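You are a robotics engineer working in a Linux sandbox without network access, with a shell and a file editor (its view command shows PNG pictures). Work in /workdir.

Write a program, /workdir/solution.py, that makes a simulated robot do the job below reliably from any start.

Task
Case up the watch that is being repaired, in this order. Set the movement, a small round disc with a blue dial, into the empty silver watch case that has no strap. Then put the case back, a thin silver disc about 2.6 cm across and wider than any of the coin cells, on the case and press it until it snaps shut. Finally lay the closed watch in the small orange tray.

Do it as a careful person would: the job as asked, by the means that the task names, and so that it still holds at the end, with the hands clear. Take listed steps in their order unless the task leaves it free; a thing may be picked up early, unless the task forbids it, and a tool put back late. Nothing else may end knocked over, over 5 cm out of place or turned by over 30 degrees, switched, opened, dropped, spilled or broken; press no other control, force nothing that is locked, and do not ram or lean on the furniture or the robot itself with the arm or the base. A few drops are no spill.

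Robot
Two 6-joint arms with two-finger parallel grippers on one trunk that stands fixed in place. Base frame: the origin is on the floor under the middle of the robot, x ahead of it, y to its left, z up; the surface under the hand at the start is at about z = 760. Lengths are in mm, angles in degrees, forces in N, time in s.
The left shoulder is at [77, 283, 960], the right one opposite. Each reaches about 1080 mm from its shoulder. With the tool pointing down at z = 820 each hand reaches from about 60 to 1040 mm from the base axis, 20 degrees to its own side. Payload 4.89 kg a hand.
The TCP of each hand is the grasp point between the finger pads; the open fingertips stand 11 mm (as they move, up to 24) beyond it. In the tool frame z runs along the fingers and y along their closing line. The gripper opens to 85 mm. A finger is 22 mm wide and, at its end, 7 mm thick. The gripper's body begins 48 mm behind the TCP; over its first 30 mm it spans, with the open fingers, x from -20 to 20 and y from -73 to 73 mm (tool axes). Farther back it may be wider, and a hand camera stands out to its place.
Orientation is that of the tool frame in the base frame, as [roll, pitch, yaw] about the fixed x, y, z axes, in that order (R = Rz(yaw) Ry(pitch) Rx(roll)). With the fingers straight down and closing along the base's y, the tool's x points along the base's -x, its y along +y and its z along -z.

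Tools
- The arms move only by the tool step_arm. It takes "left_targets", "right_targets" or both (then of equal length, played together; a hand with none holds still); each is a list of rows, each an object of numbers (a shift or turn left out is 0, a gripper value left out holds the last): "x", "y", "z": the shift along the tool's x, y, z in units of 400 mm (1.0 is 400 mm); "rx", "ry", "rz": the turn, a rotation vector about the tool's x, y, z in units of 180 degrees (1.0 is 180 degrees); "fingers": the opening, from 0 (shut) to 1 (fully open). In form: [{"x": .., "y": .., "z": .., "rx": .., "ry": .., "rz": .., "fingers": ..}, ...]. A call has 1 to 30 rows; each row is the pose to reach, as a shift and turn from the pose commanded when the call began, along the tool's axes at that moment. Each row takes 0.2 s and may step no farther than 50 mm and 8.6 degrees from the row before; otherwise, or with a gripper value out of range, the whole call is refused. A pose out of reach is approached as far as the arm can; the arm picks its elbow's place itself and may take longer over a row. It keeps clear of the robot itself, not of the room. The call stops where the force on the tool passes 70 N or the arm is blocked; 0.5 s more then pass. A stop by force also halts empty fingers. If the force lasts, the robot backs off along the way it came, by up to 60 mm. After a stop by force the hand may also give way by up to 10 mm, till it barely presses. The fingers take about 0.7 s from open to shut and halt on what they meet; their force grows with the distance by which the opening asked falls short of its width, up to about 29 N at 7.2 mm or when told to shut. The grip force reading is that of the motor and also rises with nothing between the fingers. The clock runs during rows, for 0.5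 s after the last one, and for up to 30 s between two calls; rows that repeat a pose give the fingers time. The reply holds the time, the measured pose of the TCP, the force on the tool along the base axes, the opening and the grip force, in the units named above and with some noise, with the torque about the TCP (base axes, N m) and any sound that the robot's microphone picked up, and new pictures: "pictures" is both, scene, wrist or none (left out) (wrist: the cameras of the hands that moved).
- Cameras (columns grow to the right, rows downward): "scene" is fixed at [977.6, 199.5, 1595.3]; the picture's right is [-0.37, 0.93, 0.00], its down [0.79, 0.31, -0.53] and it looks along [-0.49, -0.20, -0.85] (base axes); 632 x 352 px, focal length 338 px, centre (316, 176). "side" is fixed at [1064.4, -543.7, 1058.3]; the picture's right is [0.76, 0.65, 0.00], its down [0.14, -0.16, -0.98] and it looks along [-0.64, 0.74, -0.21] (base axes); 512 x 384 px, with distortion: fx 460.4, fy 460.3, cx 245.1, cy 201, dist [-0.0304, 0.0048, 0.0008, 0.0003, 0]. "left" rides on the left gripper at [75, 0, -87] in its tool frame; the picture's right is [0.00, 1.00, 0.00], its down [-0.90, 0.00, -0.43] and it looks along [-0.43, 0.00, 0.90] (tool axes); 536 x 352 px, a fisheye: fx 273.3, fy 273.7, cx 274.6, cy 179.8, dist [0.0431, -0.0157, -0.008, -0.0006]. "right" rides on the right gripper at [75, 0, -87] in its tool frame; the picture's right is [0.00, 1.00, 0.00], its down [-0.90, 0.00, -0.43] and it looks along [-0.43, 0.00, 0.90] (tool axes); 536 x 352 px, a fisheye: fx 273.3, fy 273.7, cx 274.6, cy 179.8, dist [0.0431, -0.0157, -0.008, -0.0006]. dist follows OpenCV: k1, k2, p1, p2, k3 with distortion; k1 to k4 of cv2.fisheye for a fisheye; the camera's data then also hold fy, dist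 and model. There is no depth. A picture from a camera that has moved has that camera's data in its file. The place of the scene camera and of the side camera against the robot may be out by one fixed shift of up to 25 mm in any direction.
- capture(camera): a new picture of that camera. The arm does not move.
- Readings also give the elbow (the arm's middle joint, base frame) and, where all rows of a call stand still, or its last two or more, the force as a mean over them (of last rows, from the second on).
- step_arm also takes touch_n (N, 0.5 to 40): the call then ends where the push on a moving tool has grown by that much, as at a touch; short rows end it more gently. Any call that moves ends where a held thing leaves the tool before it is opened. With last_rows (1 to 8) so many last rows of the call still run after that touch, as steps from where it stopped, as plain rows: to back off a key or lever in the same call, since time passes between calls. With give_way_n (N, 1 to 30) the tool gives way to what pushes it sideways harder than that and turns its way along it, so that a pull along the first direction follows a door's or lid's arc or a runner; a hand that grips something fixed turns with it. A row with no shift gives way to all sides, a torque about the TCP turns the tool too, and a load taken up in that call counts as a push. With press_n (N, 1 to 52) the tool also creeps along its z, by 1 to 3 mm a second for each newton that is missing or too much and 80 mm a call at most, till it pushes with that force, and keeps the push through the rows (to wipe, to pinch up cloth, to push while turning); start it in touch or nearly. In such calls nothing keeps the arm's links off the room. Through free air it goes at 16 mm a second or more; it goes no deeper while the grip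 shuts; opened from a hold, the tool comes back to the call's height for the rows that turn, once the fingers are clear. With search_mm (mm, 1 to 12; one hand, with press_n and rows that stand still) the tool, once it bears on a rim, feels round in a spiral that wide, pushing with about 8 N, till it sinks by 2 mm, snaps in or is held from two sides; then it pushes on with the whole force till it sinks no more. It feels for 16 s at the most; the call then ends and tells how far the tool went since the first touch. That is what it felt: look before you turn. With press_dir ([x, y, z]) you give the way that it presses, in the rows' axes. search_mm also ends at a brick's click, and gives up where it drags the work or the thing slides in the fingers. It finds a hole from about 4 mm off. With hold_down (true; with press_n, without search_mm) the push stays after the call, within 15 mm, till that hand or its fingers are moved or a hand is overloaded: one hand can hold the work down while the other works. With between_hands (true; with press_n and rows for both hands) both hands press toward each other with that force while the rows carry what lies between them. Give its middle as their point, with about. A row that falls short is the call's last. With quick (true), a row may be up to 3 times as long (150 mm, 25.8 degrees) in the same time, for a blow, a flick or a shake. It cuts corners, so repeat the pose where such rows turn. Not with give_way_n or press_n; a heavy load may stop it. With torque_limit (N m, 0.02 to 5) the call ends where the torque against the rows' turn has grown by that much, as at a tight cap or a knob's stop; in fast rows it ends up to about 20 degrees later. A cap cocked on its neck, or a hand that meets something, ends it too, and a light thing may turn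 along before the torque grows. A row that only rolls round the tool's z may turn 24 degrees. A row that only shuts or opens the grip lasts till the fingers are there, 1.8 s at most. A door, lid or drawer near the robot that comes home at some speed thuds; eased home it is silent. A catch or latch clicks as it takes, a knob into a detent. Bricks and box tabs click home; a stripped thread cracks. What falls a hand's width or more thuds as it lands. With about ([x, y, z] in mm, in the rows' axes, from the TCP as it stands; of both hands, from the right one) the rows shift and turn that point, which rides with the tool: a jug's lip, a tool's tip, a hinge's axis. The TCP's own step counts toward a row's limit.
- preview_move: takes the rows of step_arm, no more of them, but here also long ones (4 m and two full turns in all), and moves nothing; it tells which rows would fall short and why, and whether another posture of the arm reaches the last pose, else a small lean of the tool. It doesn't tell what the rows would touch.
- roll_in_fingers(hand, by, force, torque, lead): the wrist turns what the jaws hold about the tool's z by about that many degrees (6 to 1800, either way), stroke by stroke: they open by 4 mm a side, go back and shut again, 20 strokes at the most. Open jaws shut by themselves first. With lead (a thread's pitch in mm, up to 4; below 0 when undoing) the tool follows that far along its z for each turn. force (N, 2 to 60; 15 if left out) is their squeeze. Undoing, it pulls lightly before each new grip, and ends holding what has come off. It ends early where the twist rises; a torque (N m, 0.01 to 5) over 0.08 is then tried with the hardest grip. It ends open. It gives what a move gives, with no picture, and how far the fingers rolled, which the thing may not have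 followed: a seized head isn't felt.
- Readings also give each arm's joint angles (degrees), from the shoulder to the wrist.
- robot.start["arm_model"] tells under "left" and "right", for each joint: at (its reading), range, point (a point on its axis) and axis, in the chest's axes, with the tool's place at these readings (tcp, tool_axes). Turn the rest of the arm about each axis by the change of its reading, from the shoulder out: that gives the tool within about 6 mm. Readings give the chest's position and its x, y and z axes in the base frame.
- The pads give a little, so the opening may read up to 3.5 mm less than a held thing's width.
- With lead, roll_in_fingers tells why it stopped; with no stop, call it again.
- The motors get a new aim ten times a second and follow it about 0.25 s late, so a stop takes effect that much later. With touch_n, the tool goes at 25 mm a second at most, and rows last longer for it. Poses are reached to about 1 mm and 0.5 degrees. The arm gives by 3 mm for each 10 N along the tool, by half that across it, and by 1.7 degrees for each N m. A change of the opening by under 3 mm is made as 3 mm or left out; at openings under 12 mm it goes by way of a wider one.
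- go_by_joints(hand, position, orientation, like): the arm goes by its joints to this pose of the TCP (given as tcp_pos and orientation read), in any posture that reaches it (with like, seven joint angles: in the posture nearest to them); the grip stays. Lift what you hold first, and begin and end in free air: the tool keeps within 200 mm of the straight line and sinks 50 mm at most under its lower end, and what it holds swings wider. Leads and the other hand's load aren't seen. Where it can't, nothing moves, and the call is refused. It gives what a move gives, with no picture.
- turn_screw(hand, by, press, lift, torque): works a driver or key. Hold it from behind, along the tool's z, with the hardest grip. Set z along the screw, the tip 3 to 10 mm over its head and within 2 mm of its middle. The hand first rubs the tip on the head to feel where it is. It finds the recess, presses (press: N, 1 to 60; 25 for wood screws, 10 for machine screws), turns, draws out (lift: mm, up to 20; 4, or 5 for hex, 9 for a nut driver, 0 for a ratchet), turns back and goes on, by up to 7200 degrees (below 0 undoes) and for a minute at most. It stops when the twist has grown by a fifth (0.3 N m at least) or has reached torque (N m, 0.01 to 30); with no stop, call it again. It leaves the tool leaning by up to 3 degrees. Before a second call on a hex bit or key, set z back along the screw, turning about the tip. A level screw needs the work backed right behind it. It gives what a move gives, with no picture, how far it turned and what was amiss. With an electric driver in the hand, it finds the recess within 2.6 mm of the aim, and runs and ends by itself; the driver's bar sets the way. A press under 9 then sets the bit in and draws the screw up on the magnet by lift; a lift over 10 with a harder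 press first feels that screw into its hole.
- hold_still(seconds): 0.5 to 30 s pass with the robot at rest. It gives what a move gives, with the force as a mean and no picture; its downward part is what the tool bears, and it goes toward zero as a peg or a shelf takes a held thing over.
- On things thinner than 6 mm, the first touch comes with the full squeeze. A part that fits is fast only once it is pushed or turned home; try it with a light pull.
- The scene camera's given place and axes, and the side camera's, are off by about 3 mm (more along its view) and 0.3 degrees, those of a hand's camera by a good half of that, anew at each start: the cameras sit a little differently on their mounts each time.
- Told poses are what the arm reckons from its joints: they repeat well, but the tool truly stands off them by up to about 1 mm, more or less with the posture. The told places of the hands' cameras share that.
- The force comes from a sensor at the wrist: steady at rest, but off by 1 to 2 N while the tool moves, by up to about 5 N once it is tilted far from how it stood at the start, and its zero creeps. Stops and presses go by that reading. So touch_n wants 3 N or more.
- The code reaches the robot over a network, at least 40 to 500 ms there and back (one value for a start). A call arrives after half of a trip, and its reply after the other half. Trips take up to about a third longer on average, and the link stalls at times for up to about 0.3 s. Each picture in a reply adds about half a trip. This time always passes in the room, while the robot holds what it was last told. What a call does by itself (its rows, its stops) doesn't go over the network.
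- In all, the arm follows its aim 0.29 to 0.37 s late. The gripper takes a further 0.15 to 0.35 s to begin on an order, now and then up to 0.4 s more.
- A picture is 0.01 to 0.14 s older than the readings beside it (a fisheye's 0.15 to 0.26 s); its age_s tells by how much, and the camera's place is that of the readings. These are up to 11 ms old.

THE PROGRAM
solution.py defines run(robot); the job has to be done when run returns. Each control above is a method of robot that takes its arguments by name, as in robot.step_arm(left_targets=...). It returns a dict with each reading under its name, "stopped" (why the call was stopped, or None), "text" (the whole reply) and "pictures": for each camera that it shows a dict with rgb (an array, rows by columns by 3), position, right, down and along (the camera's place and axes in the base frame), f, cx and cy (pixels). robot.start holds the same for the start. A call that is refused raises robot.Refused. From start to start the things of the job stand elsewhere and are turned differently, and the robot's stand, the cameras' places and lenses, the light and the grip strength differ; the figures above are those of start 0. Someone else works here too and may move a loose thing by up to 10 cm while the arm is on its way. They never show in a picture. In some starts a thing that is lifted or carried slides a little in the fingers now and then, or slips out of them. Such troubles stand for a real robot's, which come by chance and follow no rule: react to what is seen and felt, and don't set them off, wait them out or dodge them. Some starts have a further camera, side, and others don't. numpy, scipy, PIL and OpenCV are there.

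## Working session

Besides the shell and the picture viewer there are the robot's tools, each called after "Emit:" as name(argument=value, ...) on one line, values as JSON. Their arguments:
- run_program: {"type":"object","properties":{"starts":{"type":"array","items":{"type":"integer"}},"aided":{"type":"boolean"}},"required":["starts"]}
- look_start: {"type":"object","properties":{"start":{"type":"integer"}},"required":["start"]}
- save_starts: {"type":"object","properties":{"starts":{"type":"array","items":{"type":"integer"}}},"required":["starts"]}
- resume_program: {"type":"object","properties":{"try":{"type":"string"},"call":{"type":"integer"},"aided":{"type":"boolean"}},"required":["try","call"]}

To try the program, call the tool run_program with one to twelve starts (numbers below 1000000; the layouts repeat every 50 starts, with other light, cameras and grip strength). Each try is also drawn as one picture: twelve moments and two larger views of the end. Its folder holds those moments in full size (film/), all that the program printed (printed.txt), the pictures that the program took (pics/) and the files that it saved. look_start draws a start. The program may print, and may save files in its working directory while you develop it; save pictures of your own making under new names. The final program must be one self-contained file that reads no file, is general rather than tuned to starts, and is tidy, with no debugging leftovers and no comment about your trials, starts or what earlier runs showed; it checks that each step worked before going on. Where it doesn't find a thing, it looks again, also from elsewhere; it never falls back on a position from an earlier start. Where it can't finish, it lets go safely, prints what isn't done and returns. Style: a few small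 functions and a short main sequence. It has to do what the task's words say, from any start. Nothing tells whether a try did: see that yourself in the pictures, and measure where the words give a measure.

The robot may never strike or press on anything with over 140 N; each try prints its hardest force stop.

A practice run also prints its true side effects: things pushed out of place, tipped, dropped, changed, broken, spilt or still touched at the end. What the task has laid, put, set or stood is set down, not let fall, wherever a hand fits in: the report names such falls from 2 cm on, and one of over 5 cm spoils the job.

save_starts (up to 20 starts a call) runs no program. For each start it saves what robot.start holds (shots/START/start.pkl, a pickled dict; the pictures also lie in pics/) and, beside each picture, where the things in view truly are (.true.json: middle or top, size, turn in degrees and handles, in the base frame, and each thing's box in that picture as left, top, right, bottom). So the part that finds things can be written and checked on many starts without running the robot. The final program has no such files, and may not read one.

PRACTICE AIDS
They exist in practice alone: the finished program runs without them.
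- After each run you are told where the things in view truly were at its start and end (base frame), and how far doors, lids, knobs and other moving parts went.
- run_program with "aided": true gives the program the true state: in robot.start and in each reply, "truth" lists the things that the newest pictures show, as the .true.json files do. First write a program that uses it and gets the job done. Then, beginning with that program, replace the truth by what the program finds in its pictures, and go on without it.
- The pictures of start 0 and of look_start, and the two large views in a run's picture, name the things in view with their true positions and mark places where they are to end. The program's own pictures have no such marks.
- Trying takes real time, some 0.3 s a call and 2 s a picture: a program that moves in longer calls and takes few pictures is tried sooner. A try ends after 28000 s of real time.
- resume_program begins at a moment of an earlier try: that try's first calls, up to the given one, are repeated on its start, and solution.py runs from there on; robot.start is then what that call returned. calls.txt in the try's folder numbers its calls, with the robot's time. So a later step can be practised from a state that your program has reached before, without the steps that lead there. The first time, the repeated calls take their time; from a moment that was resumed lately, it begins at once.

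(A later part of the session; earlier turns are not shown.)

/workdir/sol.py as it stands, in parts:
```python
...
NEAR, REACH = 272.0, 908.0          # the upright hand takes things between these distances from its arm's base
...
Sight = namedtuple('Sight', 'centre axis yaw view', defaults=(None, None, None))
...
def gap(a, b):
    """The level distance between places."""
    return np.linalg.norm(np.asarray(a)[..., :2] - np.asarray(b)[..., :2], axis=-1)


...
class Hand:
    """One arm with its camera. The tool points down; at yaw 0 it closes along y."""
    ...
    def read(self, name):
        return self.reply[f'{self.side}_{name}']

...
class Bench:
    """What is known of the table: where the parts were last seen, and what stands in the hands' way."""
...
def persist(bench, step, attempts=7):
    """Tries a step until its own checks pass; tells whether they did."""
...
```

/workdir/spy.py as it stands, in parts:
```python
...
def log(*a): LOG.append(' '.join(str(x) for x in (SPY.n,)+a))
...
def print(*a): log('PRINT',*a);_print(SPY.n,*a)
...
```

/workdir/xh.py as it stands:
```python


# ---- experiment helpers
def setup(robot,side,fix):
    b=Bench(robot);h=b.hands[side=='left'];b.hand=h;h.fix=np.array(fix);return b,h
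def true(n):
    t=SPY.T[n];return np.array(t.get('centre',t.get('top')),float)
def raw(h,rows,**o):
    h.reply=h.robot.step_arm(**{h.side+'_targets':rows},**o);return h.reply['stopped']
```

```bash
cd /workdir && grep -l "take over" runs/*/printed.txt; cat > x16.py <<'E'

def _sf(self,places):
    own, other = gap(places, self.base), gap(places, self.base * [1, -1])
    return np.max([own - REACH, NEAR - own, 330 - other], axis=0)
Hand.shortfall=_sf
def _run(robot):
    b=Bench(robot);b.last_sound='snap'
    b.sights['watch case']=Sight(true('watch case'))
    steps=[(Bench.survey,'survey'),(lay_in_tray,'tray')]
    while steps and persist(b,steps[0][0]): steps.pop(0)
    persist(b,stand_clear);log('left',[n for _,n in steps])
E
sed -i "s/b.sights\['watch case'\]=Sight(true('watch case'))/b.sights['watch case']=Sight(np.array(robot.start['left_tcp_pos']))/" x16.py
cat sol.py spy.py xh.py x16.py > solution.py
```

```text
(no output)
```

Emit:
resume_program(try="052_start132", call=227, aided=true)

```text
start 132: the program ran to its end; ended at 740 s after 256 calls; force stops 0; side effects: none; picture: runs/054_start132/film.png
truly, at the start (base frame, mm): watch movement middle [801.0, 127.0, 762.0], turned 8.0 degrees; watch case well top [289.0, 251.0, 763.0], turned -121.0 degrees; watch case middle [289.0, 251.0, 763.0], turned -43.0 degrees; orange parts tray top [310.0, -296.0, 763.0], turned 23.0 degrees; lid middle [515.0, -325.0, 970.0], turned 90.0 degrees; water bottle middle [515.0, -325.0, 866.0], turned 90.0 degrees; lid middle [817.0, -234.0, 860.0], turned 170.0 degrees; scent bottle middle [740.0, -234.0, 809.0], turned 85.0 degrees; press lever middle [739.0, 316.0, 850.0], turned to 0.0 degrees (shut -59.0, open 7.0); button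 cell middle [645.0, -369.0, 765.0], turned -70.0 degrees; coin cell middle [616.0, -369.0, 766.0], turned -150.0 degrees; button cell middle [587.0, -369.0, 767.0], turned 130.0 degrees; oil bottle middle [817.0, -234.0, 811.0], turned 170.0 degrees; cell tray middle [630.0, -385.0, 765.0], turned 90.0 degrees; press ram middle [705.0, 274.0, 801.0], slid to 0.0 (shut -14.0, open 2.0); coin cell middle [645.0, -400.0, 765.0], turned -110.0 degrees
truly, at the end (base frame, mm): watch movement middle [310.0, -295.0, 768.0], turned -21.0 degrees; watch case well top [310.0, -295.0, 767.0], turned -150.0 degrees; watch case middle [310.0, -295.0, 767.0], turned -72.0 degrees; orange parts tray top [310.0, -296.0, 763.0], turned 23.0 degrees; lid middle [816.0, 489.0, 968.0], turned 70.0 degrees; lid middle [515.0, -325.0, 970.0], turned 90.0 degrees; drink bottle middle [816.0, 489.0, 866.0], turned 70.0 degrees; press lever middle [739.0, 316.0, 850.0], turned to 0.0 degrees (shut -59.0, open 7.0); water bottle middle [515.0, -325.0, 866.0], turned 90.0 degrees; case back middle [310.0, -295.0, 772.0], turned 61.0 degrees; parts tray middle [310.0, -296.0, 769.0], turned 19.0 degrees; resin watch short strap middle [818.0, 438.0, 796.0], turned to 0.0 degrees (shut -10.0, open 80.0); mobile phone middle [761.0, 278.0, 826.0], turned 51.0 degrees; plastic beaker middle [515.0, -410.0, 815.0], turned 90.0 degrees; resin watch long strap middle [860.0, 436.0, 797.0], turned to -0.0 degrees (shut -10.0, open 80.0); lid middle [622.0, 538.0, 801.0], turned 76.0 degrees
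truly, parts that move: press lever turns from -59 (shut) to 7 (open) degrees: 0 at the start, 0 to 0 on the way, 0 at the end; press ram slides from -14 (shut) to 2 (open) mm: 0 at the start, 0 to 0 on the way, 0 at the end; cell box lid turns from 0 (shut) to 150 (open) degrees: -0 at the start, -0 to -0 on the way, -0 at the end; mint pack lid turns from 0 (shut) to 130 (open) degrees: -0 at the start, -0 to -0 on the way, -0 at the end; clove pack lid turns from 0 (shut) to 130 (open) degrees: 0 at the start, 0 to 0 on the way, 0 at the end; resin watch short strap turns from -10 (shut) to 80 (open) degrees: 0 at the start, 0 to 0 on the way, 0 at the end; resin watch long strap turns from -10 (shut) to 80 (open) degrees: -0 at the start, -0 to -0 on the way, -0 at the end; leather strap end turns from -70 (shut) to 70 (open) degrees: 0 at the start, 0 to 0 on the way, 0 at the end
169 Trouble: the other hand has to take over.
197 Trouble: the watch case slipped out of the fingers.
```

```bash
cd /workdir && cat > lint.py <<'E'
import ast,sys,collections
src=open(sys.argv[1]).read();t=ast.parse(src)
names=collections.Counter(n.id for n in ast.walk(t) if isinstance(n,ast.Name) and isinstance(n.ctx,ast.Load))+collections.Counter(n.attr for n in ast.walk(t) if isinstance(n,ast.Attribute) and isinstance(n.ctx,ast.Load))
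for n in ast.walk(t):
    if isinstance(n,(ast.FunctionDef,ast.ClassDef)):
        if not names[n.name] and not n.name.startswith('__'): print('unused',n.name)
    if isinstance(n,ast.FunctionDef):
        used={m.id for m in ast.walk(n) if isinstance(m,ast.Name) and isinstance(m.ctx,ast.Load)}
        for a in n.args.args:
            if a.arg not in used: print('param',n.name,a.arg)
        for m in ast.walk(n):
            if isinstance(m,ast.Name) and isinstance(m.ctx,ast.Store) and m.id not in used and m.id!='_': print('local',n.name,m.id)
        if n.end_lineno-n.lineno>20: print('long',n.name,n.end_lineno-n.lineno)
    if isinstance(n,(ast.Import,ast.ImportFrom)):
        for a in n.names:
            if not names[a.asname or a.name]: print('import',a.name)
for n in t.body:
    if isinstance(n,ast.Assign):
        for m in ast.walk(n.targets[0]):
            if isinstance(m,ast.Name) and not names[m.id]: print('const',m.id)
print([i+1 for i,l in enumerate(src.split('\n')) if len(l)>120])
E
python3 lint.py sol.py; cat sol.py spy.py > solution.py
```

```text
long fit_circle 25
param inspect_tray part
long draw_near 22
unused run
[]
```

Emit:
run_program(starts=[110,113,120,126,127,135,137,108,114,102,119,123], aided=true)

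```text
start 110: the program ran to its end; ended at 435 s after 268 calls; force stops 2, the hardest at 70 N; side effects: none; picture: runs/055_start110/film.png
truly, at the start (base frame, mm): watch movement middle [817.0, 159.0, 762.0], turned 90.0 degrees; watch case well top [316.0, 132.0, 763.0], turned 139.0 degrees; watch case middle [316.0, 132.0, 763.0], turned -143.0 degrees; orange parts tray top [423.0, -282.0, 763.0], turned -22.0 degrees; lid middle [515.0, -325.0, 970.0], turned 90.0 degrees; press lever middle [739.0, 316.0, 850.0], turned to 0.0 degrees (shut -59.0, open 7.0); stopped watch middle [520.0, 380.0, 765.0], turned 176.0 degrees; blue watch long strap middle [526.0, 444.0, 762.0], turned to -0.1 degrees (shut -100.0, open 35.0); lid middle [622.0, 538.0, 801.0], turned 76.0 degrees; blue watch short strap middle [518.0, 327.0, 762.0], turned to -0.0 degrees (shut -100.0, open 35.0); worn strap middle [673.0, 428.0, 761.0], turned -10.0 degrees; leather strap middle [655.0, 462.0, 762.0], turned 158.0 degrees; leather strap middle middle [681.0, 453.0, 762.0], turned to 0.0 degrees (shut -70.0, open 70.0); worn strap end middle [693.0, 424.0, 761.0], turned to -0.0 degrees (shut -70.0, open 70.0); cell box lid middle [656.0, 266.0, 781.0], turned to -0.0 degrees (shut 0.0, open 150.0); water bottle middle [515.0, -325.0, 866.0], turned 90.0 degrees
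truly, at the end (base frame, mm): watch movement middle [423.0, -284.0, 769.0], turned 144.0 degrees; watch case well top [423.0, -284.0, 767.0], turned 128.0 degrees; watch case middle [423.0, -284.0, 767.0], turned -154.0 degrees; orange parts tray top [423.0, -282.0, 763.0], turned -22.0 degrees; lid middle [515.0, -325.0, 970.0], turned 90.0 degrees; water bottle middle [515.0, -325.0, 866.0], turned 90.0 degrees; small spray bottle trigger middle [773.0, -598.0, 940.0], turned to -0.0 degrees (shut 0.0, open 20.0); plastic beaker middle [515.0, -410.0, 815.0], turned 90.0 degrees; case back middle [423.0, -284.0, 772.0], turned 51.0 degrees; parts tray middle [423.0, -282.0, 769.0], turned -26.0 degrees; small spray bottle middle [742.0, -598.0, 872.0], turned -180.0 degrees; tester arm middle [547.0, -485.0, 819.0], turned to -0.0 degrees (shut 0.0, open 36.0); button cell middle [587.0, -369.0, 767.0], turned 130.0 degrees; lid middle [817.0, -234.0, 860.0], turned 170.0 degrees; eyeglass loupe middle [550.0, -150.0, 776.0], turned 90.0 degrees; button cell middle [587.0, -400.0, 767.0], turned 90.0 degrees
truly, parts that move: press lever turns from -59 (shut) to 7 (open) degrees: 0 at the start, 0 to 0 on the way, 0 at the end; blue watch long strap turns from -100 (shut) to 35 (open) degrees: -0.1 at the start, -0.1 to -0.1 on the way, -0.1 at the end; blue watch short strap turns from -100 (shut) to 35 (open) degrees: -0 at the start, -0 to -0 on the way, -0 at the end; leather strap middle turns from -70 (shut) to 70 (open) degrees: 0 at the start, 0 to 0 on the way, 0 at the end; worn strap end turns from -70 (shut) to 70 (open) degrees: -0 at the start, -0 to -0 on the way, -0 at the end; cell box lid turns from 0 (shut) to 150 (open) degrees: -0 at the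 start, -0 to -0 on the way, -0 at the end; press ram slides from -14 (shut) to 2 (open) mm: 0 at the start, 0 to 0 on the way, 0 at the end; resin watch short strap turns from -10 (shut) to 80 (open) degrees: 0 at the start, 0 to 0 on the way, 0 at the end
268 The closed watch lies in the tray.

start 113: the program ran to its end; ended at 476 s after 312 calls; force stops 0; side effects: none; picture: runs/055_start113/film.png
truly, at the start (base frame, mm): watch movement middle [815.0, -28.0, 762.0], turned -105.0 degrees; watch case well top [298.0, -105.0, 763.0], turned -177.0 degrees; watch case middle [298.0, -105.0, 763.0], turned -99.0 degrees; orange parts tray top [413.0, -178.0, 763.0], turned 134.0 degrees; press lever middle [739.0, 166.0, 850.0], turned to 0.0 degrees (shut -59.0, open 7.0); cell box lid middle [656.0, 116.0, 781.0], turned to -0.0 degrees (shut 0.0, open 150.0); press ram middle [705.0, 124.0, 801.0], slid to 0.0 (shut -14.0, open 2.0); heart mirror middle [646.0, 51.0, 773.0], turned 90.0 degrees; cell box middle [656.0, 116.0, 770.0], turned 82.0 degrees; case press middle [719.0, 141.0, 808.0], turned 52.0 degrees; mobile phone middle [761.0, 128.0, 826.0], turned 51.0 degrees; blue watch short strap middle [518.0, 177.0, 762.0], turned to -0.0 degrees (shut -100.0, open 35.0); eyeglass loupe middle [550.0, -300.0, 776.0], turned 90.0 degrees; lid middle [515.0, -475.0, 970.0], turned 90.0 degrees; green watch middle [719.0, 77.0, 772.0], turned 145.0 degrees; black watch head middle [635.0, 6.0, 766.0], turned 120.0 degrees
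truly, at the end (base frame, mm): watch movement middle [411.0, -179.0, 768.0], turned -158.0 degrees; watch case well top [412.0, -179.0, 767.0], turned 143.0 degrees; watch case middle [412.0, -179.0, 767.0], turned -139.0 degrees; orange parts tray top [413.0, -178.0, 763.0], turned 134.0 degrees; lid middle [515.0, -475.0, 970.0], turned 90.0 degrees; lid middle [817.0, -384.0, 860.0], turned 170.0 degrees; case back middle [412.0, -179.0, 772.0], turned 49.0 degrees; parts tray middle [413.0, -178.0, 769.0], turned 130.0 degrees; scent bottle middle [740.0, -384.0, 809.0], turned 85.0 degrees; bar box lid middle [529.0, -50.0, 777.0], turned to -0.0 degrees (shut 0.0, open 170.0); oil bottle middle [817.0, -384.0, 811.0], turned 170.0 degrees; movement holder middle [525.0, -235.0, 765.0], turned 90.0 degrees; black watch short strap middle [567.0, -142.0, 762.0], turned to 0.6 degrees (shut -100.0, open 35.0); spring bar box middle [528.0, -50.0, 768.0], turned 90.0 degrees; water bottle middle [515.0, -475.0, 866.0], turned 90.0 degrees; eyeglass loupe middle [550.0, -300.0, 776.0], turned 90.0 degrees
truly, parts that move: press lever turns from -59 (shut) to 7 (open) degrees: 0 at the start, 0 to 0 on the way, 0 at the end; cell box lid turns from 0 (shut) to 150 (open) degrees: -0 at the start, -0 to -0 on the way, -0 at the end; press ram slides from -14 (shut) to 2 (open) mm: 0 at the start, 0 to 0 on the way, 0 at the end; blue watch short strap turns from -100 (shut) to 35 (open) degrees: -0 at the start, -0 to -0 on the way, -0 at the end; green watch short strap turns from -25 (shut) to 70 (open) degrees: -0 at the start, -0 to -0 on the way, -0 at the end; black watch short strap turns from -100 (shut) to 35 (open) degrees: 0.6 at the start, 0.6 to 0.6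 on the way, 0.6 at the end; buckle strap end turns from -100 (shut) to 100 (open) degrees: -0.3 at the start, -0.3 to -0.3 on the way, -0.3 at the end; clove pack lid turns from 0 (shut) to 130 (open) degrees: 0 at the start, 0 to 0 on the way, 0 at the end
312 The closed watch lies in the tray.

start 120: the program ran to its end; ended at 379 s after 265 calls; force stops 0; side effects: none; picture: runs/055_start120/film.png
truly, at the start (base frame, mm): watch movement middle [645.0, 268.0, 762.0], turned 24.0 degrees; watch case well top [279.0, 62.0, 763.0], turned 73.0 degrees; watch case middle [279.0, 62.0, 763.0], turned 151.0 degrees; orange parts tray top [389.0, -378.0, 763.0], turned 113.0 degrees; lid middle [515.0, -375.0, 970.0], turned 90.0 degrees; water bottle middle [515.0, -375.0, 866.0], turned 90.0 degrees; press lever middle [739.0, 266.0, 850.0], turned to 0.0 degrees (shut -59.0, open 7.0); eyeglass loupe middle [550.0, -200.0, 776.0], turned 90.0 degrees; press ram middle [705.0, 224.0, 801.0], slid to 0.0 (shut -14.0, open 2.0); cell box lid middle [656.0, 216.0, 781.0], turned to -0.0 degrees (shut 0.0, open 150.0); mobile phone middle [761.0, 228.0, 826.0], turned 51.0 degrees; movement holder middle [525.0, -135.0, 765.0], turned 90.0 degrees; case press middle [719.0, 241.0, 808.0], turned 52.0 degrees; scent bottle middle [740.0, -284.0, 809.0], turned 85.0 degrees; cell box middle [656.0, 216.0, 770.0], turned 82.0 degrees; blue watch short strap middle [518.0, 277.0, 762.0], turned to -0.0 degrees (shut -100.0, open 35.0)
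truly, at the end (base frame, mm): watch movement middle [388.0, -379.0, 768.0], turned 99.0 degrees; watch case well top [388.0, -379.0, 767.0], turned 123.0 degrees; watch case middle [388.0, -379.0, 767.0], turned -159.0 degrees; orange parts tray top [389.0, -378.0, 763.0], turned 113.0 degrees; lid middle [515.0, -375.0, 970.0], turned 90.0 degrees; water bottle middle [515.0, -375.0, 866.0], turned 90.0 degrees; case back middle [388.0, -379.0, 772.0], turned 134.0 degrees; parts tray middle [389.0, -378.0, 769.0], turned 109.0 degrees; plastic beaker middle [515.0, -460.0, 815.0], turned 90.0 degrees; small spray bottle trigger middle [773.0, -648.0, 940.0], turned to -0.0 degrees (shut 0.0, open 20.0); tester arm middle [547.0, -535.0, 819.0], turned to -0.0 degrees (shut 0.0, open 36.0); button cell middle [587.0, -419.0, 767.0], turned 130.0 degrees; button cell middle [587.0, -450.0, 767.0], turned 90.0 degrees; eyeglass loupe middle [550.0, -200.0, 776.0], turned 90.0 degrees; lid middle [817.0, -284.0, 860.0], turned 170.0 degrees; coin cell middle [616.0, -419.0, 766.0], turned -150.0 degrees
truly, parts that move: press lever turns from -59 (shut) to 7 (open) degrees: 0 at the start, 0 to 0 on the way, 0 at the end; press ram slides from -14 (shut) to 2 (open) mm: 0 at the start, 0 to 0 on the way, 0 at the end; cell box lid turns from 0 (shut) to 150 (open) degrees: -0 at the start, -0 to -0 on the way, -0 at the end; blue watch short strap turns from -100 (shut) to 35 (open) degrees: -0 at the start, -0 to -0 on the way, -0 at the end; resin watch short strap turns from -10 (shut) to 80 (open) degrees: 0 at the start, 0 to 0 on the way, 0 at the end; mint pack lid turns from 0 (shut) to 130 (open) degrees: -0 at the start, -0 to -0 on the way, -0 at the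 end; clove pack lid turns from 0 (shut) to 130 (open) degrees: 0 at the start, 0 to 0 on the way, 0 at the end; black watch short strap turns from -100 (shut) to 35 (open) degrees: 0.6 at the start, 0.6 to 0.6 on the way, 0.6 at the end
265 The closed watch lies in the tray.

start 126: the program ran to its end; ended at 438 s after 280 calls; force stops 0; side effects: none; picture: runs/055_start126/film.png
truly, at the start (base frame, mm): watch movement middle [806.0, 3.0, 762.0], turned 72.0 degrees; watch case well top [341.0, 214.0, 763.0], turned -33.0 degrees; watch case middle [341.0, 214.0, 763.0], turned 45.0 degrees; orange parts tray top [424.0, -360.0, 763.0], turned -94.0 degrees; lid middle [515.0, -425.0, 970.0], turned 90.0 degrees; press lever middle [738.0, 217.0, 850.0], turned to 0.0 degrees (shut -59.0, open 7.0); water bottle middle [515.0, -425.0, 866.0], turned 90.0 degrees; scent bottle middle [740.0, -334.0, 809.0], turned 85.0 degrees; mobile phone middle [761.0, 179.0, 826.0], turned 51.0 degrees; press ram middle [705.0, 174.0, 801.0], slid to 0.0 (shut -14.0, open 2.0); lid middle [817.0, -333.0, 860.0], turned 170.0 degrees; eyeglass loupe middle [550.0, -250.0, 776.0], turned 90.0 degrees; case press middle [719.0, 191.0, 808.0], turned 52.0 degrees; cell box lid middle [656.0, 166.0, 781.0], turned to -0.0 degrees (shut 0.0, open 150.0); coin cell middle [616.0, -469.0, 766.0], turned -150.0 degrees; button cell middle [645.0, -469.0, 765.0], turned -70.0 degrees
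truly, at the end (base frame, mm): watch movement middle [424.0, -362.0, 769.0], turned 86.0 degrees; watch case well top [424.0, -362.0, 767.0], turned -82.0 degrees; watch case middle [424.0, -362.0, 767.0], turned -4.0 degrees; orange parts tray top [424.0, -361.0, 763.0], turned -94.0 degrees; lid middle [515.0, -425.0, 970.0], turned 90.0 degrees; water bottle middle [515.0, -425.0, 866.0], turned 90.0 degrees; case back middle [424.0, -362.0, 772.0], turned 22.0 degrees; parts tray middle [424.0, -361.0, 769.0], turned -98.0 degrees; plastic beaker middle [515.0, -510.0, 815.0], turned 90.0 degrees; eyeglass loupe middle [550.0, -250.0, 776.0], turned 90.0 degrees; lid middle [817.0, -333.0, 860.0], turned 170.0 degrees; button cell middle [587.0, -469.0, 767.0], turned 130.0 degrees; movement holder middle [525.0, -185.0, 765.0], turned 90.0 degrees; button cell middle [587.0, -500.0, 767.0], turned 90.0 degrees; coin cell middle [616.0, -469.0, 766.0], turned -150.0 degrees; tester arm middle [547.0, -585.0, 819.0], turned to -0.0 degrees (shut 0.0, open 36.0)
truly, parts that move: press lever turns from -59 (shut) to 7 (open) degrees: 0 at the start, 0 to 0 on the way, 0 at the end; press ram slides from -14 (shut) to 2 (open) mm: 0 at the start, 0 to 0 on the way, 0 at the end; cell box lid turns from 0 (shut) to 150 (open) degrees: -0 at the start, -0 to -0 on the way, -0 at the end; clove pack lid turns from 0 (shut) to 130 (open) degrees: 0 at the start, 0 to 0 on the way, 0 at the end; mint pack lid turns from 0 (shut) to 130 (open) degrees: -0 at the start, -0 to -0 on the way, -0 at the end; black watch long strap turns from -100 (shut) to 35 (open) degrees: -0.3 at the start, -0.3 to -0.3 on the way, -0.3 at the end; black watch short strap turns from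 -100 (shut) to 35 (open) degrees: 0.6 at the start, 0.6 to 0.6 on the way, 0.6 at the end; bar box lid turns from 0 (shut) to 170 (open) degrees: -0 at the start, -0 to -0 on the way, -0 at the end
280 The closed watch lies in the tray.

start 127: the program ran to its end; ended at 404 s after 288 calls; force stops 0; side effects: none; picture: runs/055_start127/film.png
truly, at the start (base frame, mm): watch movement middle [805.0, 84.0, 762.0], turned 69.0 degrees; watch case well top [283.0, 37.0, 763.0], turned 100.0 degrees; watch case middle [283.0, 37.0, 763.0], turned 178.0 degrees; orange parts tray top [396.0, 49.0, 763.0], turned 139.0 degrees; movement holder middle [525.0, -135.0, 765.0], turned 90.0 degrees; eyeglass loupe middle [550.0, -200.0, 776.0], turned 90.0 degrees; black watch short strap middle [567.0, -42.0, 762.0], turned to 0.6 degrees (shut -100.0, open 35.0); tape roll middle [683.0, -98.0, 784.0], turned 90.0 degrees; stopped watch middle [520.0, 330.0, 765.0], turned 176.0 degrees; black chronograph middle [624.0, -31.0, 766.0], turned 99.0 degrees; blue watch long strap middle [526.0, 394.0, 762.0], turned to -0.1 degrees (shut -100.0, open 35.0); display stand middle [697.0, -125.0, 794.0], turned 52.0 degrees; blue watch short strap middle [518.0, 277.0, 762.0], turned to -0.0 degrees (shut -100.0, open 35.0); lid middle [622.0, 488.0, 801.0], turned 76.0 degrees; lid middle [515.0, -375.0, 970.0], turned 90.0 degrees; bar box lid middle [529.0, 50.0, 777.0], turned to -0.0 degrees (shut 0.0, open 170.0)
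truly, at the end (base frame, mm): watch movement middle [396.0, 49.0, 768.0], turned 145.0 degrees; watch case well top [396.0, 49.0, 767.0], turned 149.0 degrees; watch case middle [396.0, 49.0, 767.0], turned -133.0 degrees; orange parts tray top [396.0, 49.0, 763.0], turned 139.0 degrees; lid middle [515.0, -375.0, 970.0], turned 90.0 degrees; small spray bottle trigger middle [773.0, -648.0, 940.0], turned to -0.0 degrees (shut 0.0, open 20.0); case back middle [396.0, 49.0, 772.0], turned 140.0 degrees; lid middle [817.0, -284.0, 860.0], turned 170.0 degrees; parts tray middle [396.0, 49.0, 769.0], turned 135.0 degrees; bar box lid middle [529.0, 50.0, 777.0], turned to -0.0 degrees (shut 0.0, open 170.0); spring bar box middle [528.0, 50.0, 768.0], turned 90.0 degrees; medium spring bar middle [533.0, 49.0, 765.0], turned 102.0 degrees; medium spring bar middle [544.0, 49.0, 765.0], turned 88.0 degrees; short spring bar middle [533.0, 13.0, 765.0], turned 74.0 degrees; short spring bar middle [544.0, 13.0, 765.0], turned 60.0 degrees; small spray bottle middle [742.0, -648.0, 872.0], turned 180.0 degrees
truly, parts that move: black watch short strap turns from -100 (shut) to 35 (open) degrees: 0.6 at the start, 0.6 to 0.6 on the way, 0.6 at the end; blue watch long strap turns from -100 (shut) to 35 (open) degrees: -0.1 at the start, -0.1 to -0.1 on the way, -0.1 at the end; blue watch short strap turns from -100 (shut) to 35 (open) degrees: -0 at the start, -0 to -0 on the way, -0 at the end; bar box lid turns from 0 (shut) to 170 (open) degrees: -0 at the start, -0 to -0 on the way, -0 at the end; press lever turns from -59 (shut) to 7 (open) degrees: 0 at the start, 0 to 0 on the way, 0 at the end; leather strap middle turns from -70 (shut) to 70 (open) degrees: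 0 at the start, 0 to 0 on the way, 0 at the end; resin watch short strap turns from -10 (shut) to 80 (open) degrees: 0 at the start, 0 to 0 on the way, 0 at the end; mint pack lid turns from 0 (shut) to 130 (open) degrees: -0 at the start, -0 to -0 on the way, -0 at the end
288 The closed watch lies in the tray.

start 135: the program ran to its end; ended at 410 s after 282 calls; force stops 0; side effects: none; picture: runs/055_start135/film.png
truly, at the start (base frame, mm): watch movement middle [867.0, 159.0, 762.0], turned 90.0 degrees; watch case well top [361.0, 28.0, 763.0], turned 7.0 degrees; watch case middle [361.0, 28.0, 763.0], turned 85.0 degrees; orange parts tray top [460.0, -254.0, 763.0], turned -109.0 degrees; lid middle [565.0, -325.0, 970.0], turned 90.0 degrees; water bottle middle [565.0, -325.0, 866.0], turned 90.0 degrees; eyeglass loupe middle [600.0, -150.0, 776.0], turned 90.0 degrees; parts tray middle [460.0, -254.0, 769.0], turned -113.0 degrees; movement holder middle [575.0, -85.0, 765.0], turned 90.0 degrees; plastic beaker middle [565.0, -410.0, 815.0], turned 90.0 degrees; button cell middle [637.0, -369.0, 767.0], turned 130.0 degrees; blue watch short strap middle [568.0, 327.0, 762.0], turned to -0.0 degrees (shut -100.0, open 35.0); stopped watch middle [570.0, 380.0, 765.0], turned 176.0 degrees; coin cell middle [666.0, -369.0, 766.0], turned -150.0 degrees; black watch short strap middle [617.0, 8.0, 762.0], turned to 0.6 degrees (shut -100.0, open 35.0); case back middle [415.0, 270.0, 771.0], turned 90.0 degrees
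truly, at the end (base frame, mm): watch movement middle [460.0, -256.0, 768.0], turned 117.0 degrees; watch case well top [460.0, -256.0, 767.0], turned -89.0 degrees; watch case middle [460.0, -256.0, 767.0], turned -11.0 degrees; orange parts tray top [460.0, -255.0, 763.0], turned -109.0 degrees; lid middle [565.0, -325.0, 970.0], turned 90.0 degrees; water bottle middle [565.0, -325.0, 866.0], turned 90.0 degrees; small spray bottle trigger middle [823.0, -598.0, 940.0], turned to -0.0 degrees (shut 0.0, open 20.0); case back middle [460.0, -256.0, 772.0], turned 7.0 degrees; parts tray middle [460.0, -255.0, 769.0], turned -113.0 degrees; small spray bottle middle [792.0, -598.0, 872.0], turned 180.0 degrees; plastic beaker middle [565.0, -410.0, 815.0], turned 90.0 degrees; tester arm middle [597.0, -485.0, 819.0], turned to -0.0 degrees (shut 0.0, open 36.0); eyeglass loupe middle [600.0, -150.0, 776.0], turned 90.0 degrees; coin cell middle [695.0, -400.0, 765.0], turned -110.0 degrees; button cell middle [637.0, -369.0, 767.0], turned 130.0 degrees; polishing cloth middle [741.0, -497.0, 763.0], its own corners [[800.0, -553.0, 763.0], [793.0, -444.0, 765.0], [685.0, -443.0, 764.0], [691.0, -552.0, 764.0]], 100% lying open
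truly, parts that move: blue watch short strap turns from -100 (shut) to 35 (open) degrees: -0 at the start, -0 to -0 on the way, -0 at the end; black watch short strap turns from -100 (shut) to 35 (open) degrees: 0.6 at the start, 0.6 to 0.6 on the way, 0.6 at the end; blue watch long strap turns from -100 (shut) to 35 (open) degrees: -0.1 at the start, -0.1 to -0.1 on the way, -0.1 at the end; press lever turns from -59 (shut) to 7 (open) degrees: 0 at the start, 0 to 0 on the way, 0 at the end; resin watch short strap turns from -10 (shut) to 80 (open) degrees: 0 at the start, 0 to 0 on the way, 0 at the end; mint pack lid turns from 0 (shut) to 130 (open) degrees: -0 at the start, -0 to -0 on the way, -0 at the end; clove pack lid turns from 0 (shut) to 130 (open) degrees: 0 at the start, 0 to 0 on the way, 0 at the end; leather strap middle turns from -70 (shut) to 70 (open) degrees: 0 at the start, 0 to 0 on the way, 0 at the end
282 The closed watch lies in the tray.

start 137: the program ran to its end; ended at 371 s after 262 calls; force stops 0; side effects: none; picture: runs/055_start137/film.png
truly, at the start (base frame, mm): watch movement middle [817.0, 109.0, 762.0], turned 90.0 degrees; watch case well top [270.0, 98.0, 763.0], turned -31.0 degrees; watch case middle [270.0, 98.0, 763.0], turned 47.0 degrees; orange parts tray top [249.0, -200.0, 763.0], turned -74.0 degrees; press lever middle [739.0, 266.0, 850.0], turned to 0.0 degrees (shut -59.0, open 7.0); lid middle [816.0, 439.0, 968.0], turned 70.0 degrees; press ram middle [705.0, 224.0, 801.0], slid to 0.0 (shut -14.0, open 2.0); mobile phone middle [761.0, 228.0, 826.0], turned 51.0 degrees; case press middle [719.0, 241.0, 808.0], turned 52.0 degrees; cell box lid middle [656.0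, 216.0, 781.0], turned to -0.0 degrees (shut 0.0, open 150.0); worn strap middle [673.0, 378.0, 761.0], turned -10.0 degrees; worn strap end middle [693.0, 374.0, 761.0], turned to -0.0 degrees (shut -70.0, open 70.0); cell box middle [656.0, 216.0, 770.0], turned 82.0 degrees; parts bag middle [732.0, 339.0, 765.0], its own corners [[759.0, 325.0, 763.0], [756.0, 357.0, 765.0], [708.0, 354.0, 766.0], [709.0, 322.0, 767.0]], 100% lying open; leather strap middle [655.0, 412.0, 762.0], turned 158.0 degrees; leather strap middle middle [681.0, 403.0, 762.0], turned to 0.0 degrees (shut -70.0, open 70.0)
truly, at the end (base frame, mm): watch movement middle [249.0, -201.0, 768.0], turned 139.0 degrees; watch case well top [249.0, -201.0, 767.0], turned -76.0 degrees; watch case middle [249.0, -201.0, 767.0], turned 2.0 degrees; orange parts tray top [249.0, -200.0, 763.0], turned -73.0 degrees; case back middle [249.0, -201.0, 772.0], turned 5.0 degrees; parts tray middle [249.0, -200.0, 769.0], turned -77.0 degrees; lid middle [515.0, -375.0, 970.0], turned 90.0 degrees; small spray bottle trigger middle [773.0, -648.0, 940.0], turned to -0.0 degrees (shut 0.0, open 20.0); movement holder middle [525.0, -135.0, 765.0], turned 90.0 degrees; lid middle [817.0, -284.0, 860.0], turned 170.0 degrees; water bottle middle [515.0, -375.0, 866.0], turned 90.0 degrees; eyeglass loupe middle [550.0, -200.0, 776.0], turned 90.0 degrees; small spray bottle middle [742.0, -648.0, 872.0], turned -180.0 degrees; scent bottle middle [740.0, -284.0, 809.0], turned 85.0 degrees; red watch short strap middle [774.0, -413.0, 762.0], turned to -0.0 degrees (shut -100.0, open 35.0); oil bottle middle [817.0, -284.0, 811.0], turned 170.0 degrees
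truly, parts that move: press lever turns from -59 (shut) to 7 (open) degrees: 0 at the start, 0 to 0 on the way, 0 at the end; press ram slides from -14 (shut) to 2 (open) mm: 0 at the start, 0 to 0 on the way, 0 at the end; cell box lid turns from 0 (shut) to 150 (open) degrees: -0 at the start, -0 to -0 on the way, -0 at the end; worn strap end turns from -70 (shut) to 70 (open) degrees: -0 at the start, -0 to -0 on the way, -0 at the end; leather strap middle turns from -70 (shut) to 70 (open) degrees: 0 at the start, 0 to 0 on the way, 0 at the end; black watch short strap turns from -100 (shut) to 35 (open) degrees: 0.6 at the start, 0.6 to 0.6 on the way, 0.6 at the end; resin watch short strap turns from -10 (shut) to 80 (open) degrees: 0 at the start, 0 to 0 on the way, 0 at the end; mint pack lid turns from 0 (shut) to 130 (open) degrees: -0 at the start, -0 to -0 on the way, -0 at the end
262 The closed watch lies in the tray.

start 108: the program ran to its end; ended at 390 s after 264 calls; force stops 6, the hardest at 70 N; side effects: none; picture: runs/055_start108/film.png
truly, at the start (base frame, mm): watch movement middle [815.0, 142.0, 762.0], turned -133.0 degrees; watch case well top [306.0, 291.0, 763.0], turned 100.0 degrees; watch case middle [306.0, 291.0, 763.0], turned 178.0 degrees; orange parts tray top [435.0, -17.0, 763.0], turned 42.0 degrees; lid middle [515.0, -325.0, 970.0], turned 90.0 degrees; lid middle [816.0, 489.0, 968.0], turned 70.0 degrees; lid middle [622.0, 538.0, 801.0], turned 76.0 degrees; press lever middle [739.0, 316.0, 850.0], turned to 0.0 degrees (shut -59.0, open 7.0); leather strap middle [655.0, 462.0, 762.0], turned 158.0 degrees; clear tub middle [622.0, 538.0, 781.0], turned 76.0 degrees; eyeglass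 loupe middle [550.0, -150.0, 776.0], turned 90.0 degrees; worn strap middle [673.0, 428.0, 761.0], turned -10.0 degrees; leather strap middle middle [681.0, 453.0, 762.0], turned to 0.0 degrees (shut -70.0, open 70.0); worn strap middle [660.0, 497.0, 761.0], turned 79.0 degrees; blue watch long strap middle [526.0, 444.0, 762.0], turned to -0.1 degrees (shut -100.0, open 35.0); worn strap end middle [693.0, 424.0, 761.0], turned to -0.0 degrees (shut -70.0, open 70.0)
truly, at the end (base frame, mm): watch movement middle [436.0, -16.0, 769.0], turned -163.0 degrees; watch case well top [436.0, -16.0, 767.0], turned 52.0 degrees; watch case middle [436.0, -16.0, 767.0], turned 130.0 degrees; orange parts tray top [435.0, -17.0, 763.0], turned 42.0 degrees; small spray bottle trigger middle [773.0, -598.0, 940.0], turned to -0.0 degrees (shut 0.0, open 20.0); lid middle [515.0, -325.0, 970.0], turned 90.0 degrees; case back middle [436.0, -16.0, 772.0], turned 45.0 degrees; small spray bottle middle [742.0, -598.0, 872.0], turned 180.0 degrees; parts tray middle [435.0, -17.0, 769.0], turned 38.0 degrees; movement holder middle [525.0, -85.0, 765.0], turned 90.0 degrees; eyeglass loupe middle [550.0, -150.0, 776.0], turned 90.0 degrees; black watch short strap middle [567.0, 8.0, 762.0], turned to 0.6 degrees (shut -100.0, open 35.0); short spring bar middle [533.0, 63.0, 765.0], turned 74.0 degrees; lid middle [817.0, -234.0, 860.0], turned 170.0 degrees; short spring bar middle [544.0, 63.0, 765.0], turned 60.0 degrees; bar box lid middle [529.0, 100.0, 777.0], turned to -0.0 degrees (shut 0.0, open 170.0)
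truly, parts that move: press lever turns from -59 (shut) to 7 (open) degrees: 0 at the start, 0 to 0 on the way, 0 at the end; leather strap middle turns from -70 (shut) to 70 (open) degrees: 0 at the start, 0 to 0 on the way, 0 at the end; blue watch long strap turns from -100 (shut) to 35 (open) degrees: -0.1 at the start, -0.1 to -0.1 on the way, -0.1 at the end; worn strap end turns from -70 (shut) to 70 (open) degrees: -0 at the start, -0 to -0 on the way, -0 at the end; leather strap end turns from -70 (shut) to 70 (open) degrees: 0 at the start, 0 to 0 on the way, 0 at the end; black watch short strap turns from -100 (shut) to 35 (open) degrees: 0.6 at the start, 0.6 to 0.6 on the way, 0.6 at the end; resin watch short strap turns from -10 (shut) to 80 (open) degrees: 0 at the start, 0 to 0 on the way, 0 at the end; mint pack lid turns from 0 (shut) to 130 (open) degrees: -0 at the start, -0 to -0 on the way, -0 at the end
264 The closed watch lies in the tray.

start 114: the program ran to its end; ended at 415 s after 264 calls; force stops 1, the hardest at 70 N; side effects: none; picture: runs/055_start114/film.png
truly, at the start (base frame, mm): watch movement middle [867.0, 109.0, 762.0], turned 90.0 degrees; watch case well top [364.0, 146.0, 763.0], turned 140.0 degrees; watch case middle [364.0, 146.0, 763.0], turned -142.0 degrees; orange parts tray top [409.0, -75.0, 763.0], turned 90.0 degrees; lid middle [565.0, -375.0, 970.0], turned 90.0 degrees; eyeglass loupe middle [600.0, -200.0, 776.0], turned 90.0 degrees; movement holder middle [575.0, -135.0, 765.0], turned 90.0 degrees; water bottle middle [565.0, -375.0, 866.0], turned 90.0 degrees; tape roll middle [733.0, -98.0, 784.0], turned 90.0 degrees; display stand middle [747.0, -125.0,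 794.0], turned 52.0 degrees; scent bottle middle [790.0, -284.0, 809.0], turned 85.0 degrees; black watch short strap middle [617.0, -42.0, 762.0], turned to 0.6 degrees (shut -100.0, open 35.0); black chronograph middle [674.0, -31.0, 766.0], turned 99.0 degrees; lid middle [867.0, -284.0, 860.0], turned 170.0 degrees; stopped watch middle [570.0, 330.0, 765.0], turned 176.0 degrees; mesh strap middle [742.0, -29.0, 764.0], turned 70.0 degrees
truly, at the end (base frame, mm): watch movement middle [410.0, -78.0, 769.0], turned 119.0 degrees; watch case well top [410.0, -78.0, 767.0], turned 95.0 degrees; watch case middle [410.0, -78.0, 767.0], turned 173.0 degrees; orange parts tray top [409.0, -77.0, 763.0], turned 90.0 degrees; lid middle [565.0, -375.0, 970.0], turned 90.0 degrees; small spray bottle trigger middle [823.0, -648.0, 940.0], turned to -0.0 degrees (shut 0.0, open 20.0); case back middle [410.0, -78.0, 772.0], turned 23.0 degrees; parts tray middle [409.0, -77.0, 769.0], turned 86.0 degrees; water bottle middle [565.0, -375.0, 866.0], turned 90.0 degrees; lid middle [867.0, -284.0, 860.0], turned 170.0 degrees; movement holder middle [575.0, -135.0, 765.0], turned 90.0 degrees; tester arm middle [597.0, -535.0, 819.0], turned to -0.0 degrees (shut 0.0, open 36.0); small spray bottle middle [792.0, -648.0, 872.0], turned -180.0 degrees; bar box lid middle [579.0, 50.0, 777.0], turned to -0.0 degrees (shut 0.0, open 170.0); coin cell middle [695.0, -450.0, 765.0], turned -110.0 degrees; eyeglass loupe middle [600.0, -200.0, 776.0], turned 90.0 degrees
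truly, parts that move: black watch short strap turns from -100 (shut) to 35 (open) degrees: 0.6 at the start, 0.6 to 0.6 on the way, 0.6 at the end; blue watch short strap turns from -100 (shut) to 35 (open) degrees: -0 at the start, -0 to -0 on the way, -0 at the end; blue watch long strap turns from -100 (shut) to 35 (open) degrees: -0.1 at the start, -0.1 to -0.1 on the way, -0.1 at the end; press lever turns from -59 (shut) to 7 (open) degrees: 0 at the start, 0 to 0 on the way, 0 at the end; mint pack lid turns from 0 (shut) to 130 (open) degrees: -0 at the start, -0 to -0 on the way, -0 at the end; clove pack lid turns from 0 (shut) to 130 (open) degrees: 0 at the start, 0 to 0 on the way, 0 at the end; resin watch short strap turns from -10 (shut) to 80 (open) degrees: 0 at the start, 0 to 0 on the way, 0 at the end; rose watch short strap turns from -100 (shut) to 35 (open) degrees: -0 at the start, -0 to -0 on the way, -0 at the end
264 The closed watch lies in the tray.

start 102: the program ran to its end; ended at 388 s after 258 calls; force stops 0; side effects: none; picture: runs/055_start102/film.png
truly, at the start (base frame, mm): watch movement middle [817.0, 109.0, 762.0], turned 90.0 degrees; watch case well top [276.0, 120.0, 763.0], turned -153.0 degrees; watch case middle [276.0, 120.0, 763.0], turned -74.0 degrees; orange parts tray top [277.0, -192.0, 763.0], turned -114.0 degrees; movement holder middle [525.0, -135.0, 765.0], turned 90.0 degrees; stopped watch middle [520.0, 330.0, 765.0], turned 176.0 degrees; eyeglass loupe middle [550.0, -200.0, 776.0], turned 90.0 degrees; blue watch long strap middle [526.0, 394.0, 762.0], turned to -0.1 degrees (shut -100.0, open 35.0); black watch short strap middle [567.0, -42.0, 762.0], turned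 to 0.6 degrees (shut -100.0, open 35.0); blue watch short strap middle [518.0, 277.0, 762.0], turned to -0.0 degrees (shut -100.0, open 35.0); tape roll middle [683.0, -98.0, 784.0], turned 90.0 degrees; black chronograph middle [624.0, -31.0, 766.0], turned 99.0 degrees; lid middle [515.0, -375.0, 970.0], turned 90.0 degrees; display stand middle [697.0, -125.0, 794.0], turned 52.0 degrees; lid middle [622.0, 488.0, 801.0], turned 76.0 degrees; bar box lid middle [529.0, 50.0, 777.0], turned to -0.0 degrees (shut 0.0, open 170.0)
truly, at the end (base frame, mm): watch movement middle [276.0, -193.0, 769.0], turned 96.0 degrees; watch case well top [276.0, -192.0, 767.0], turned -107.0 degrees; watch case middle [276.0, -192.0, 767.0], turned -29.0 degrees; orange parts tray top [277.0, -192.0, 763.0], turned -114.0 degrees; case back middle [276.0, -192.0, 772.0], turned 152.0 degrees; parts tray middle [277.0, -192.0, 769.0], turned -118.0 degrees; lid middle [515.0, -375.0, 970.0], turned 90.0 degrees; small spray bottle trigger middle [773.0, -648.0, 940.0], turned to -0.0 degrees (shut 0.0, open 20.0); water bottle middle [515.0, -375.0, 866.0], turned 90.0 degrees; movement holder middle [525.0, -135.0, 765.0], turned 90.0 degrees; eyeglass loupe middle [550.0, -200.0, 776.0], turned 90.0 degrees; lid middle [817.0, -284.0, 860.0], turned 170.0 degrees; small spray bottle middle [742.0, -648.0, 872.0], turned -180.0 degrees; scent bottle middle [740.0, -284.0, 809.0], turned 85.0 degrees; red watch short strap middle [774.0, -413.0, 762.0], turned to -0.0 degrees (shut -100.0, open 35.0); plastic beaker middle [515.0, -460.0, 815.0], turned 90.0 degrees
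truly, parts that move: blue watch long strap turns from -100 (shut) to 35 (open) degrees: -0.1 at the start, -0.1 to -0.1 on the way, -0.1 at the end; black watch short strap turns from -100 (shut) to 35 (open) degrees: 0.6 at the start, 0.6 to 0.6 on the way, 0.6 at the end; blue watch short strap turns from -100 (shut) to 35 (open) degrees: -0 at the start, -0 to -0 on the way, -0 at the end; bar box lid turns from 0 (shut) to 170 (open) degrees: -0 at the start, -0 to -0 on the way, -0 at the end; press lever turns from -59 (shut) to 7 (open) degrees: 0 at the start, 0 to 0 on the way, 0 at the end; resin watch short strap turns from -10 (shut) to 80 (open) degrees: 0 at the start, 0 to 0 on the way, 0 at the end; mint pack lid turns from 0 (shut) to 130 (open) degrees: -0 at the start, -0 to -0 on the way, -0 at the end; clove pack lid turns from 0 (shut) to 130 (open) degrees: 0 at the start, 0 to 0 on the way, 0 at the end
258 The closed watch lies in the tray.

start 119: the program ran to its end; ended at 352 s after 256 calls; force stops 0; side effects: none; picture: runs/055_start119/film.png
truly, at the start (base frame, mm): watch movement middle [817.0, 59.0, 762.0], turned 90.0 degrees; watch case well top [271.0, 133.0, 763.0], turned 80.0 degrees; watch case middle [271.0, 133.0, 763.0], turned 158.0 degrees; orange parts tray top [355.0, 23.0, 763.0], turned 96.0 degrees; tape roll middle [683.0, -147.0, 784.0], turned 90.0 degrees; display stand middle [697.0, -174.0, 794.0], turned 52.0 degrees; eyeglass loupe middle [550.0, -250.0, 776.0], turned 90.0 degrees; black chronograph middle [624.0, -81.0, 766.0], turned 99.0 degrees; movement holder middle [525.0, -185.0, 765.0], turned 90.0 degrees; black watch short strap middle [567.0, -91.0, 762.0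], turned to 0.6 degrees (shut -100.0, open 35.0); mesh strap middle [692.0, -79.0, 764.0], turned 70.0 degrees; black watch long strap middle [697.0, -71.0, 762.0], turned to -0.3 degrees (shut -100.0, open 35.0); red nozzle middle [745.0, -119.0, 764.0], turned 155.0 degrees; fitness band middle [753.0, -70.0, 769.0], turned 82.0 degrees; mesh strap middle middle [704.0, -45.0, 763.0], turned to 0.0 degrees (shut -90.0, open 90.0); scent bottle middle [740.0, -334.0, 809.0], turned 85.0 degrees
truly, at the end (base frame, mm): watch movement middle [354.0, 23.0, 768.0], turned 133.0 degrees; watch case well top [354.0, 22.0, 767.0], turned 101.0 degrees; watch case middle [354.0, 22.0, 767.0], turned 179.0 degrees; orange parts tray top [355.0, 23.0, 763.0], turned 96.0 degrees; lid middle [515.0, -425.0, 970.0], turned 90.0 degrees; lid middle [817.0, -333.0, 860.0], turned 170.0 degrees; case back middle [354.0, 22.0, 772.0], turned 24.0 degrees; parts tray middle [355.0, 23.0, 769.0], turned 92.0 degrees; small spray bottle trigger middle [773.0, -698.0, 940.0], turned to -0.0 degrees (shut 0.0, open 20.0); bar box lid middle [529.0, 0.0, 777.0], turned to -0.0 degrees (shut 0.0, open 170.0); scent bottle middle [740.0, -334.0, 809.0], turned 85.0 degrees; spring bar box middle [528.0, 0.0, 768.0], turned 90.0 degrees; oil bottle middle [817.0, -333.0, 811.0], turned 170.0 degrees; medium spring bar middle [544.0, -1.0, 765.0], turned 88.0 degrees; black cap middle [365.0, 170.0, 765.0], turned 90.0 degrees; water bottle middle [515.0, -425.0, 866.0], turned 90.0 degrees
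truly, parts that move: black watch short strap turns from -100 (shut) to 35 (open) degrees: 0.6 at the start, 0.6 to 0.6 on the way, 0.6 at the end; black watch long strap turns from -100 (shut) to 35 (open) degrees: -0.3 at the start, -0.3 to -0.3 on the way, -0.3 at the end; mesh strap middle turns from -90 (shut) to 90 (open) degrees: 0 at the start, 0 to 0 on the way, 0 at the end; blue watch long strap turns from -100 (shut) to 35 (open) degrees: -0.1 at the start, -0.1 to -0.1 on the way, -0.1 at the end; clove pack lid turns from 0 (shut) to 130 (open) degrees: 0 at the start, 0 to 0 on the way, 0 at the end; mint pack lid turns from 0 (shut) to 130 (open) degrees: -0 at the start, -0 to -0 on the way, -0 at the end; bar box lid turns from 0 (shut) to 170 (open) degrees: -0 at the start, -0 to -0 on the way, -0 at the end; resin watch short strap turns from -10 (shut) to 80 (open) degrees: 0 at the start, 0 to 0 on the way, 0 at the end
256 The closed watch lies in the tray.

start 123: the program ran to its end; ended at 457 s after 302 calls; force stops 0; side effects: none; picture: runs/055_start123/film.png
truly, at the start (base frame, mm): watch movement middle [803.0, 109.0, 762.0], turned 115.0 degrees; watch case well top [428.0, 128.0, 763.0], turned 168.0 degrees; watch case middle [428.0, 128.0, 763.0], turned -114.0 degrees; orange parts tray top [348.0, -33.0, 763.0], turned 15.0 degrees; display stand middle [697.0, -75.0, 794.0], turned 52.0 degrees; tape roll middle [683.0, -48.0, 784.0], turned 90.0 degrees; eyeglass loupe middle [550.0, -150.0, 776.0], turned 90.0 degrees; black chronograph middle [624.0, 19.0, 766.0], turned 99.0 degrees; movement holder middle [525.0, -85.0, 765.0], turned 90.0 degrees; mesh strap middle [692.0, 21.0,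 764.0], turned 70.0 degrees; black watch short strap middle [567.0, 8.0, 762.0], turned to 0.6 degrees (shut -100.0, open 35.0); red nozzle middle [745.0, -19.0, 764.0], turned 155.0 degrees; black watch long strap middle [697.0, 29.0, 762.0], turned to -0.3 degrees (shut -100.0, open 35.0); scent bottle middle [740.0, -234.0, 809.0], turned 85.0 degrees; fitness band middle [753.0, 30.0, 769.0], turned 82.0 degrees; lid middle [817.0, -234.0, 860.0], turned 170.0 degrees
truly, at the end (base frame, mm): watch movement middle [346.0, -33.0, 768.0], turned -154.0 degrees; watch case well top [346.0, -33.0, 767.0], turned -166.0 degrees; watch case middle [346.0, -33.0, 767.0], turned -88.0 degrees; orange parts tray top [348.0, -33.0, 763.0], turned 15.0 degrees; small spray bottle trigger middle [773.0, -598.0, 940.0], turned to -0.0 degrees (shut 0.0, open 20.0); lid middle [515.0, -325.0, 970.0], turned 90.0 degrees; case back middle [346.0, -33.0, 772.0], turned 105.0 degrees; parts tray middle [348.0, -33.0, 769.0], turned 11.0 degrees; small spray bottle middle [742.0, -598.0, 872.0], turned -180.0 degrees; lid middle [817.0, -234.0, 860.0], turned 170.0 degrees; tester arm middle [547.0, -485.0, 819.0], turned to -0.0 degrees (shut 0.0, open 36.0); polishing cloth middle [691.0, -497.0, 763.0], its own corners [[750.0, -553.0, 763.0], [743.0, -444.0, 765.0], [635.0, -443.0, 764.0], [641.0, -552.0, 764.0]], 100% lying open; coin cell middle [645.0, -400.0, 765.0], turned -110.0 degrees; red watch short strap middle [774.0, -363.0, 762.0], turned to -0.0 degrees (shut -100.0, open 35.0); bar box lid middle [529.0, 100.0, 777.0], turned to -0.0 degrees (shut 0.0, open 170.0); water bottle middle [515.0, -325.0, 866.0], turned 90.0 degrees
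truly, parts that move: black watch short strap turns from -100 (shut) to 35 (open) degrees: 0.6 at the start, 0.6 to 0.6 on the way, 0.6 at the end; black watch long strap turns from -100 (shut) to 35 (open) degrees: -0.3 at the start, -0.3 to -0.3 on the way, -0.3 at the end; blue watch long strap turns from -100 (shut) to 35 (open) degrees: -0.1 at the start, -0.1 to -0.1 on the way, -0.1 at the end; blue watch short strap turns from -100 (shut) to 35 (open) degrees: -0 at the start, -0 to -0 on the way, -0 at the end; press lever turns from -59 (shut) to 7 (open) degrees: 0 at the start, 0 to 0 on the way, 0 at the end; resin watch short strap turns from -10 (shut) to 80 (open) degrees: 0 at the start, 0 to 0 on the way, 0 at the end; mint pack lid turns from 0 (shut) to 130 (open) degrees: -0 at the start, -0 to -0 on the way, -0 at the end; clove pack lid turns from 0 (shut) to 130 (open) degrees: 0 at the start, 0 to 0 on the way, 0 at the end
302 The closed watch lies in the tray.
```

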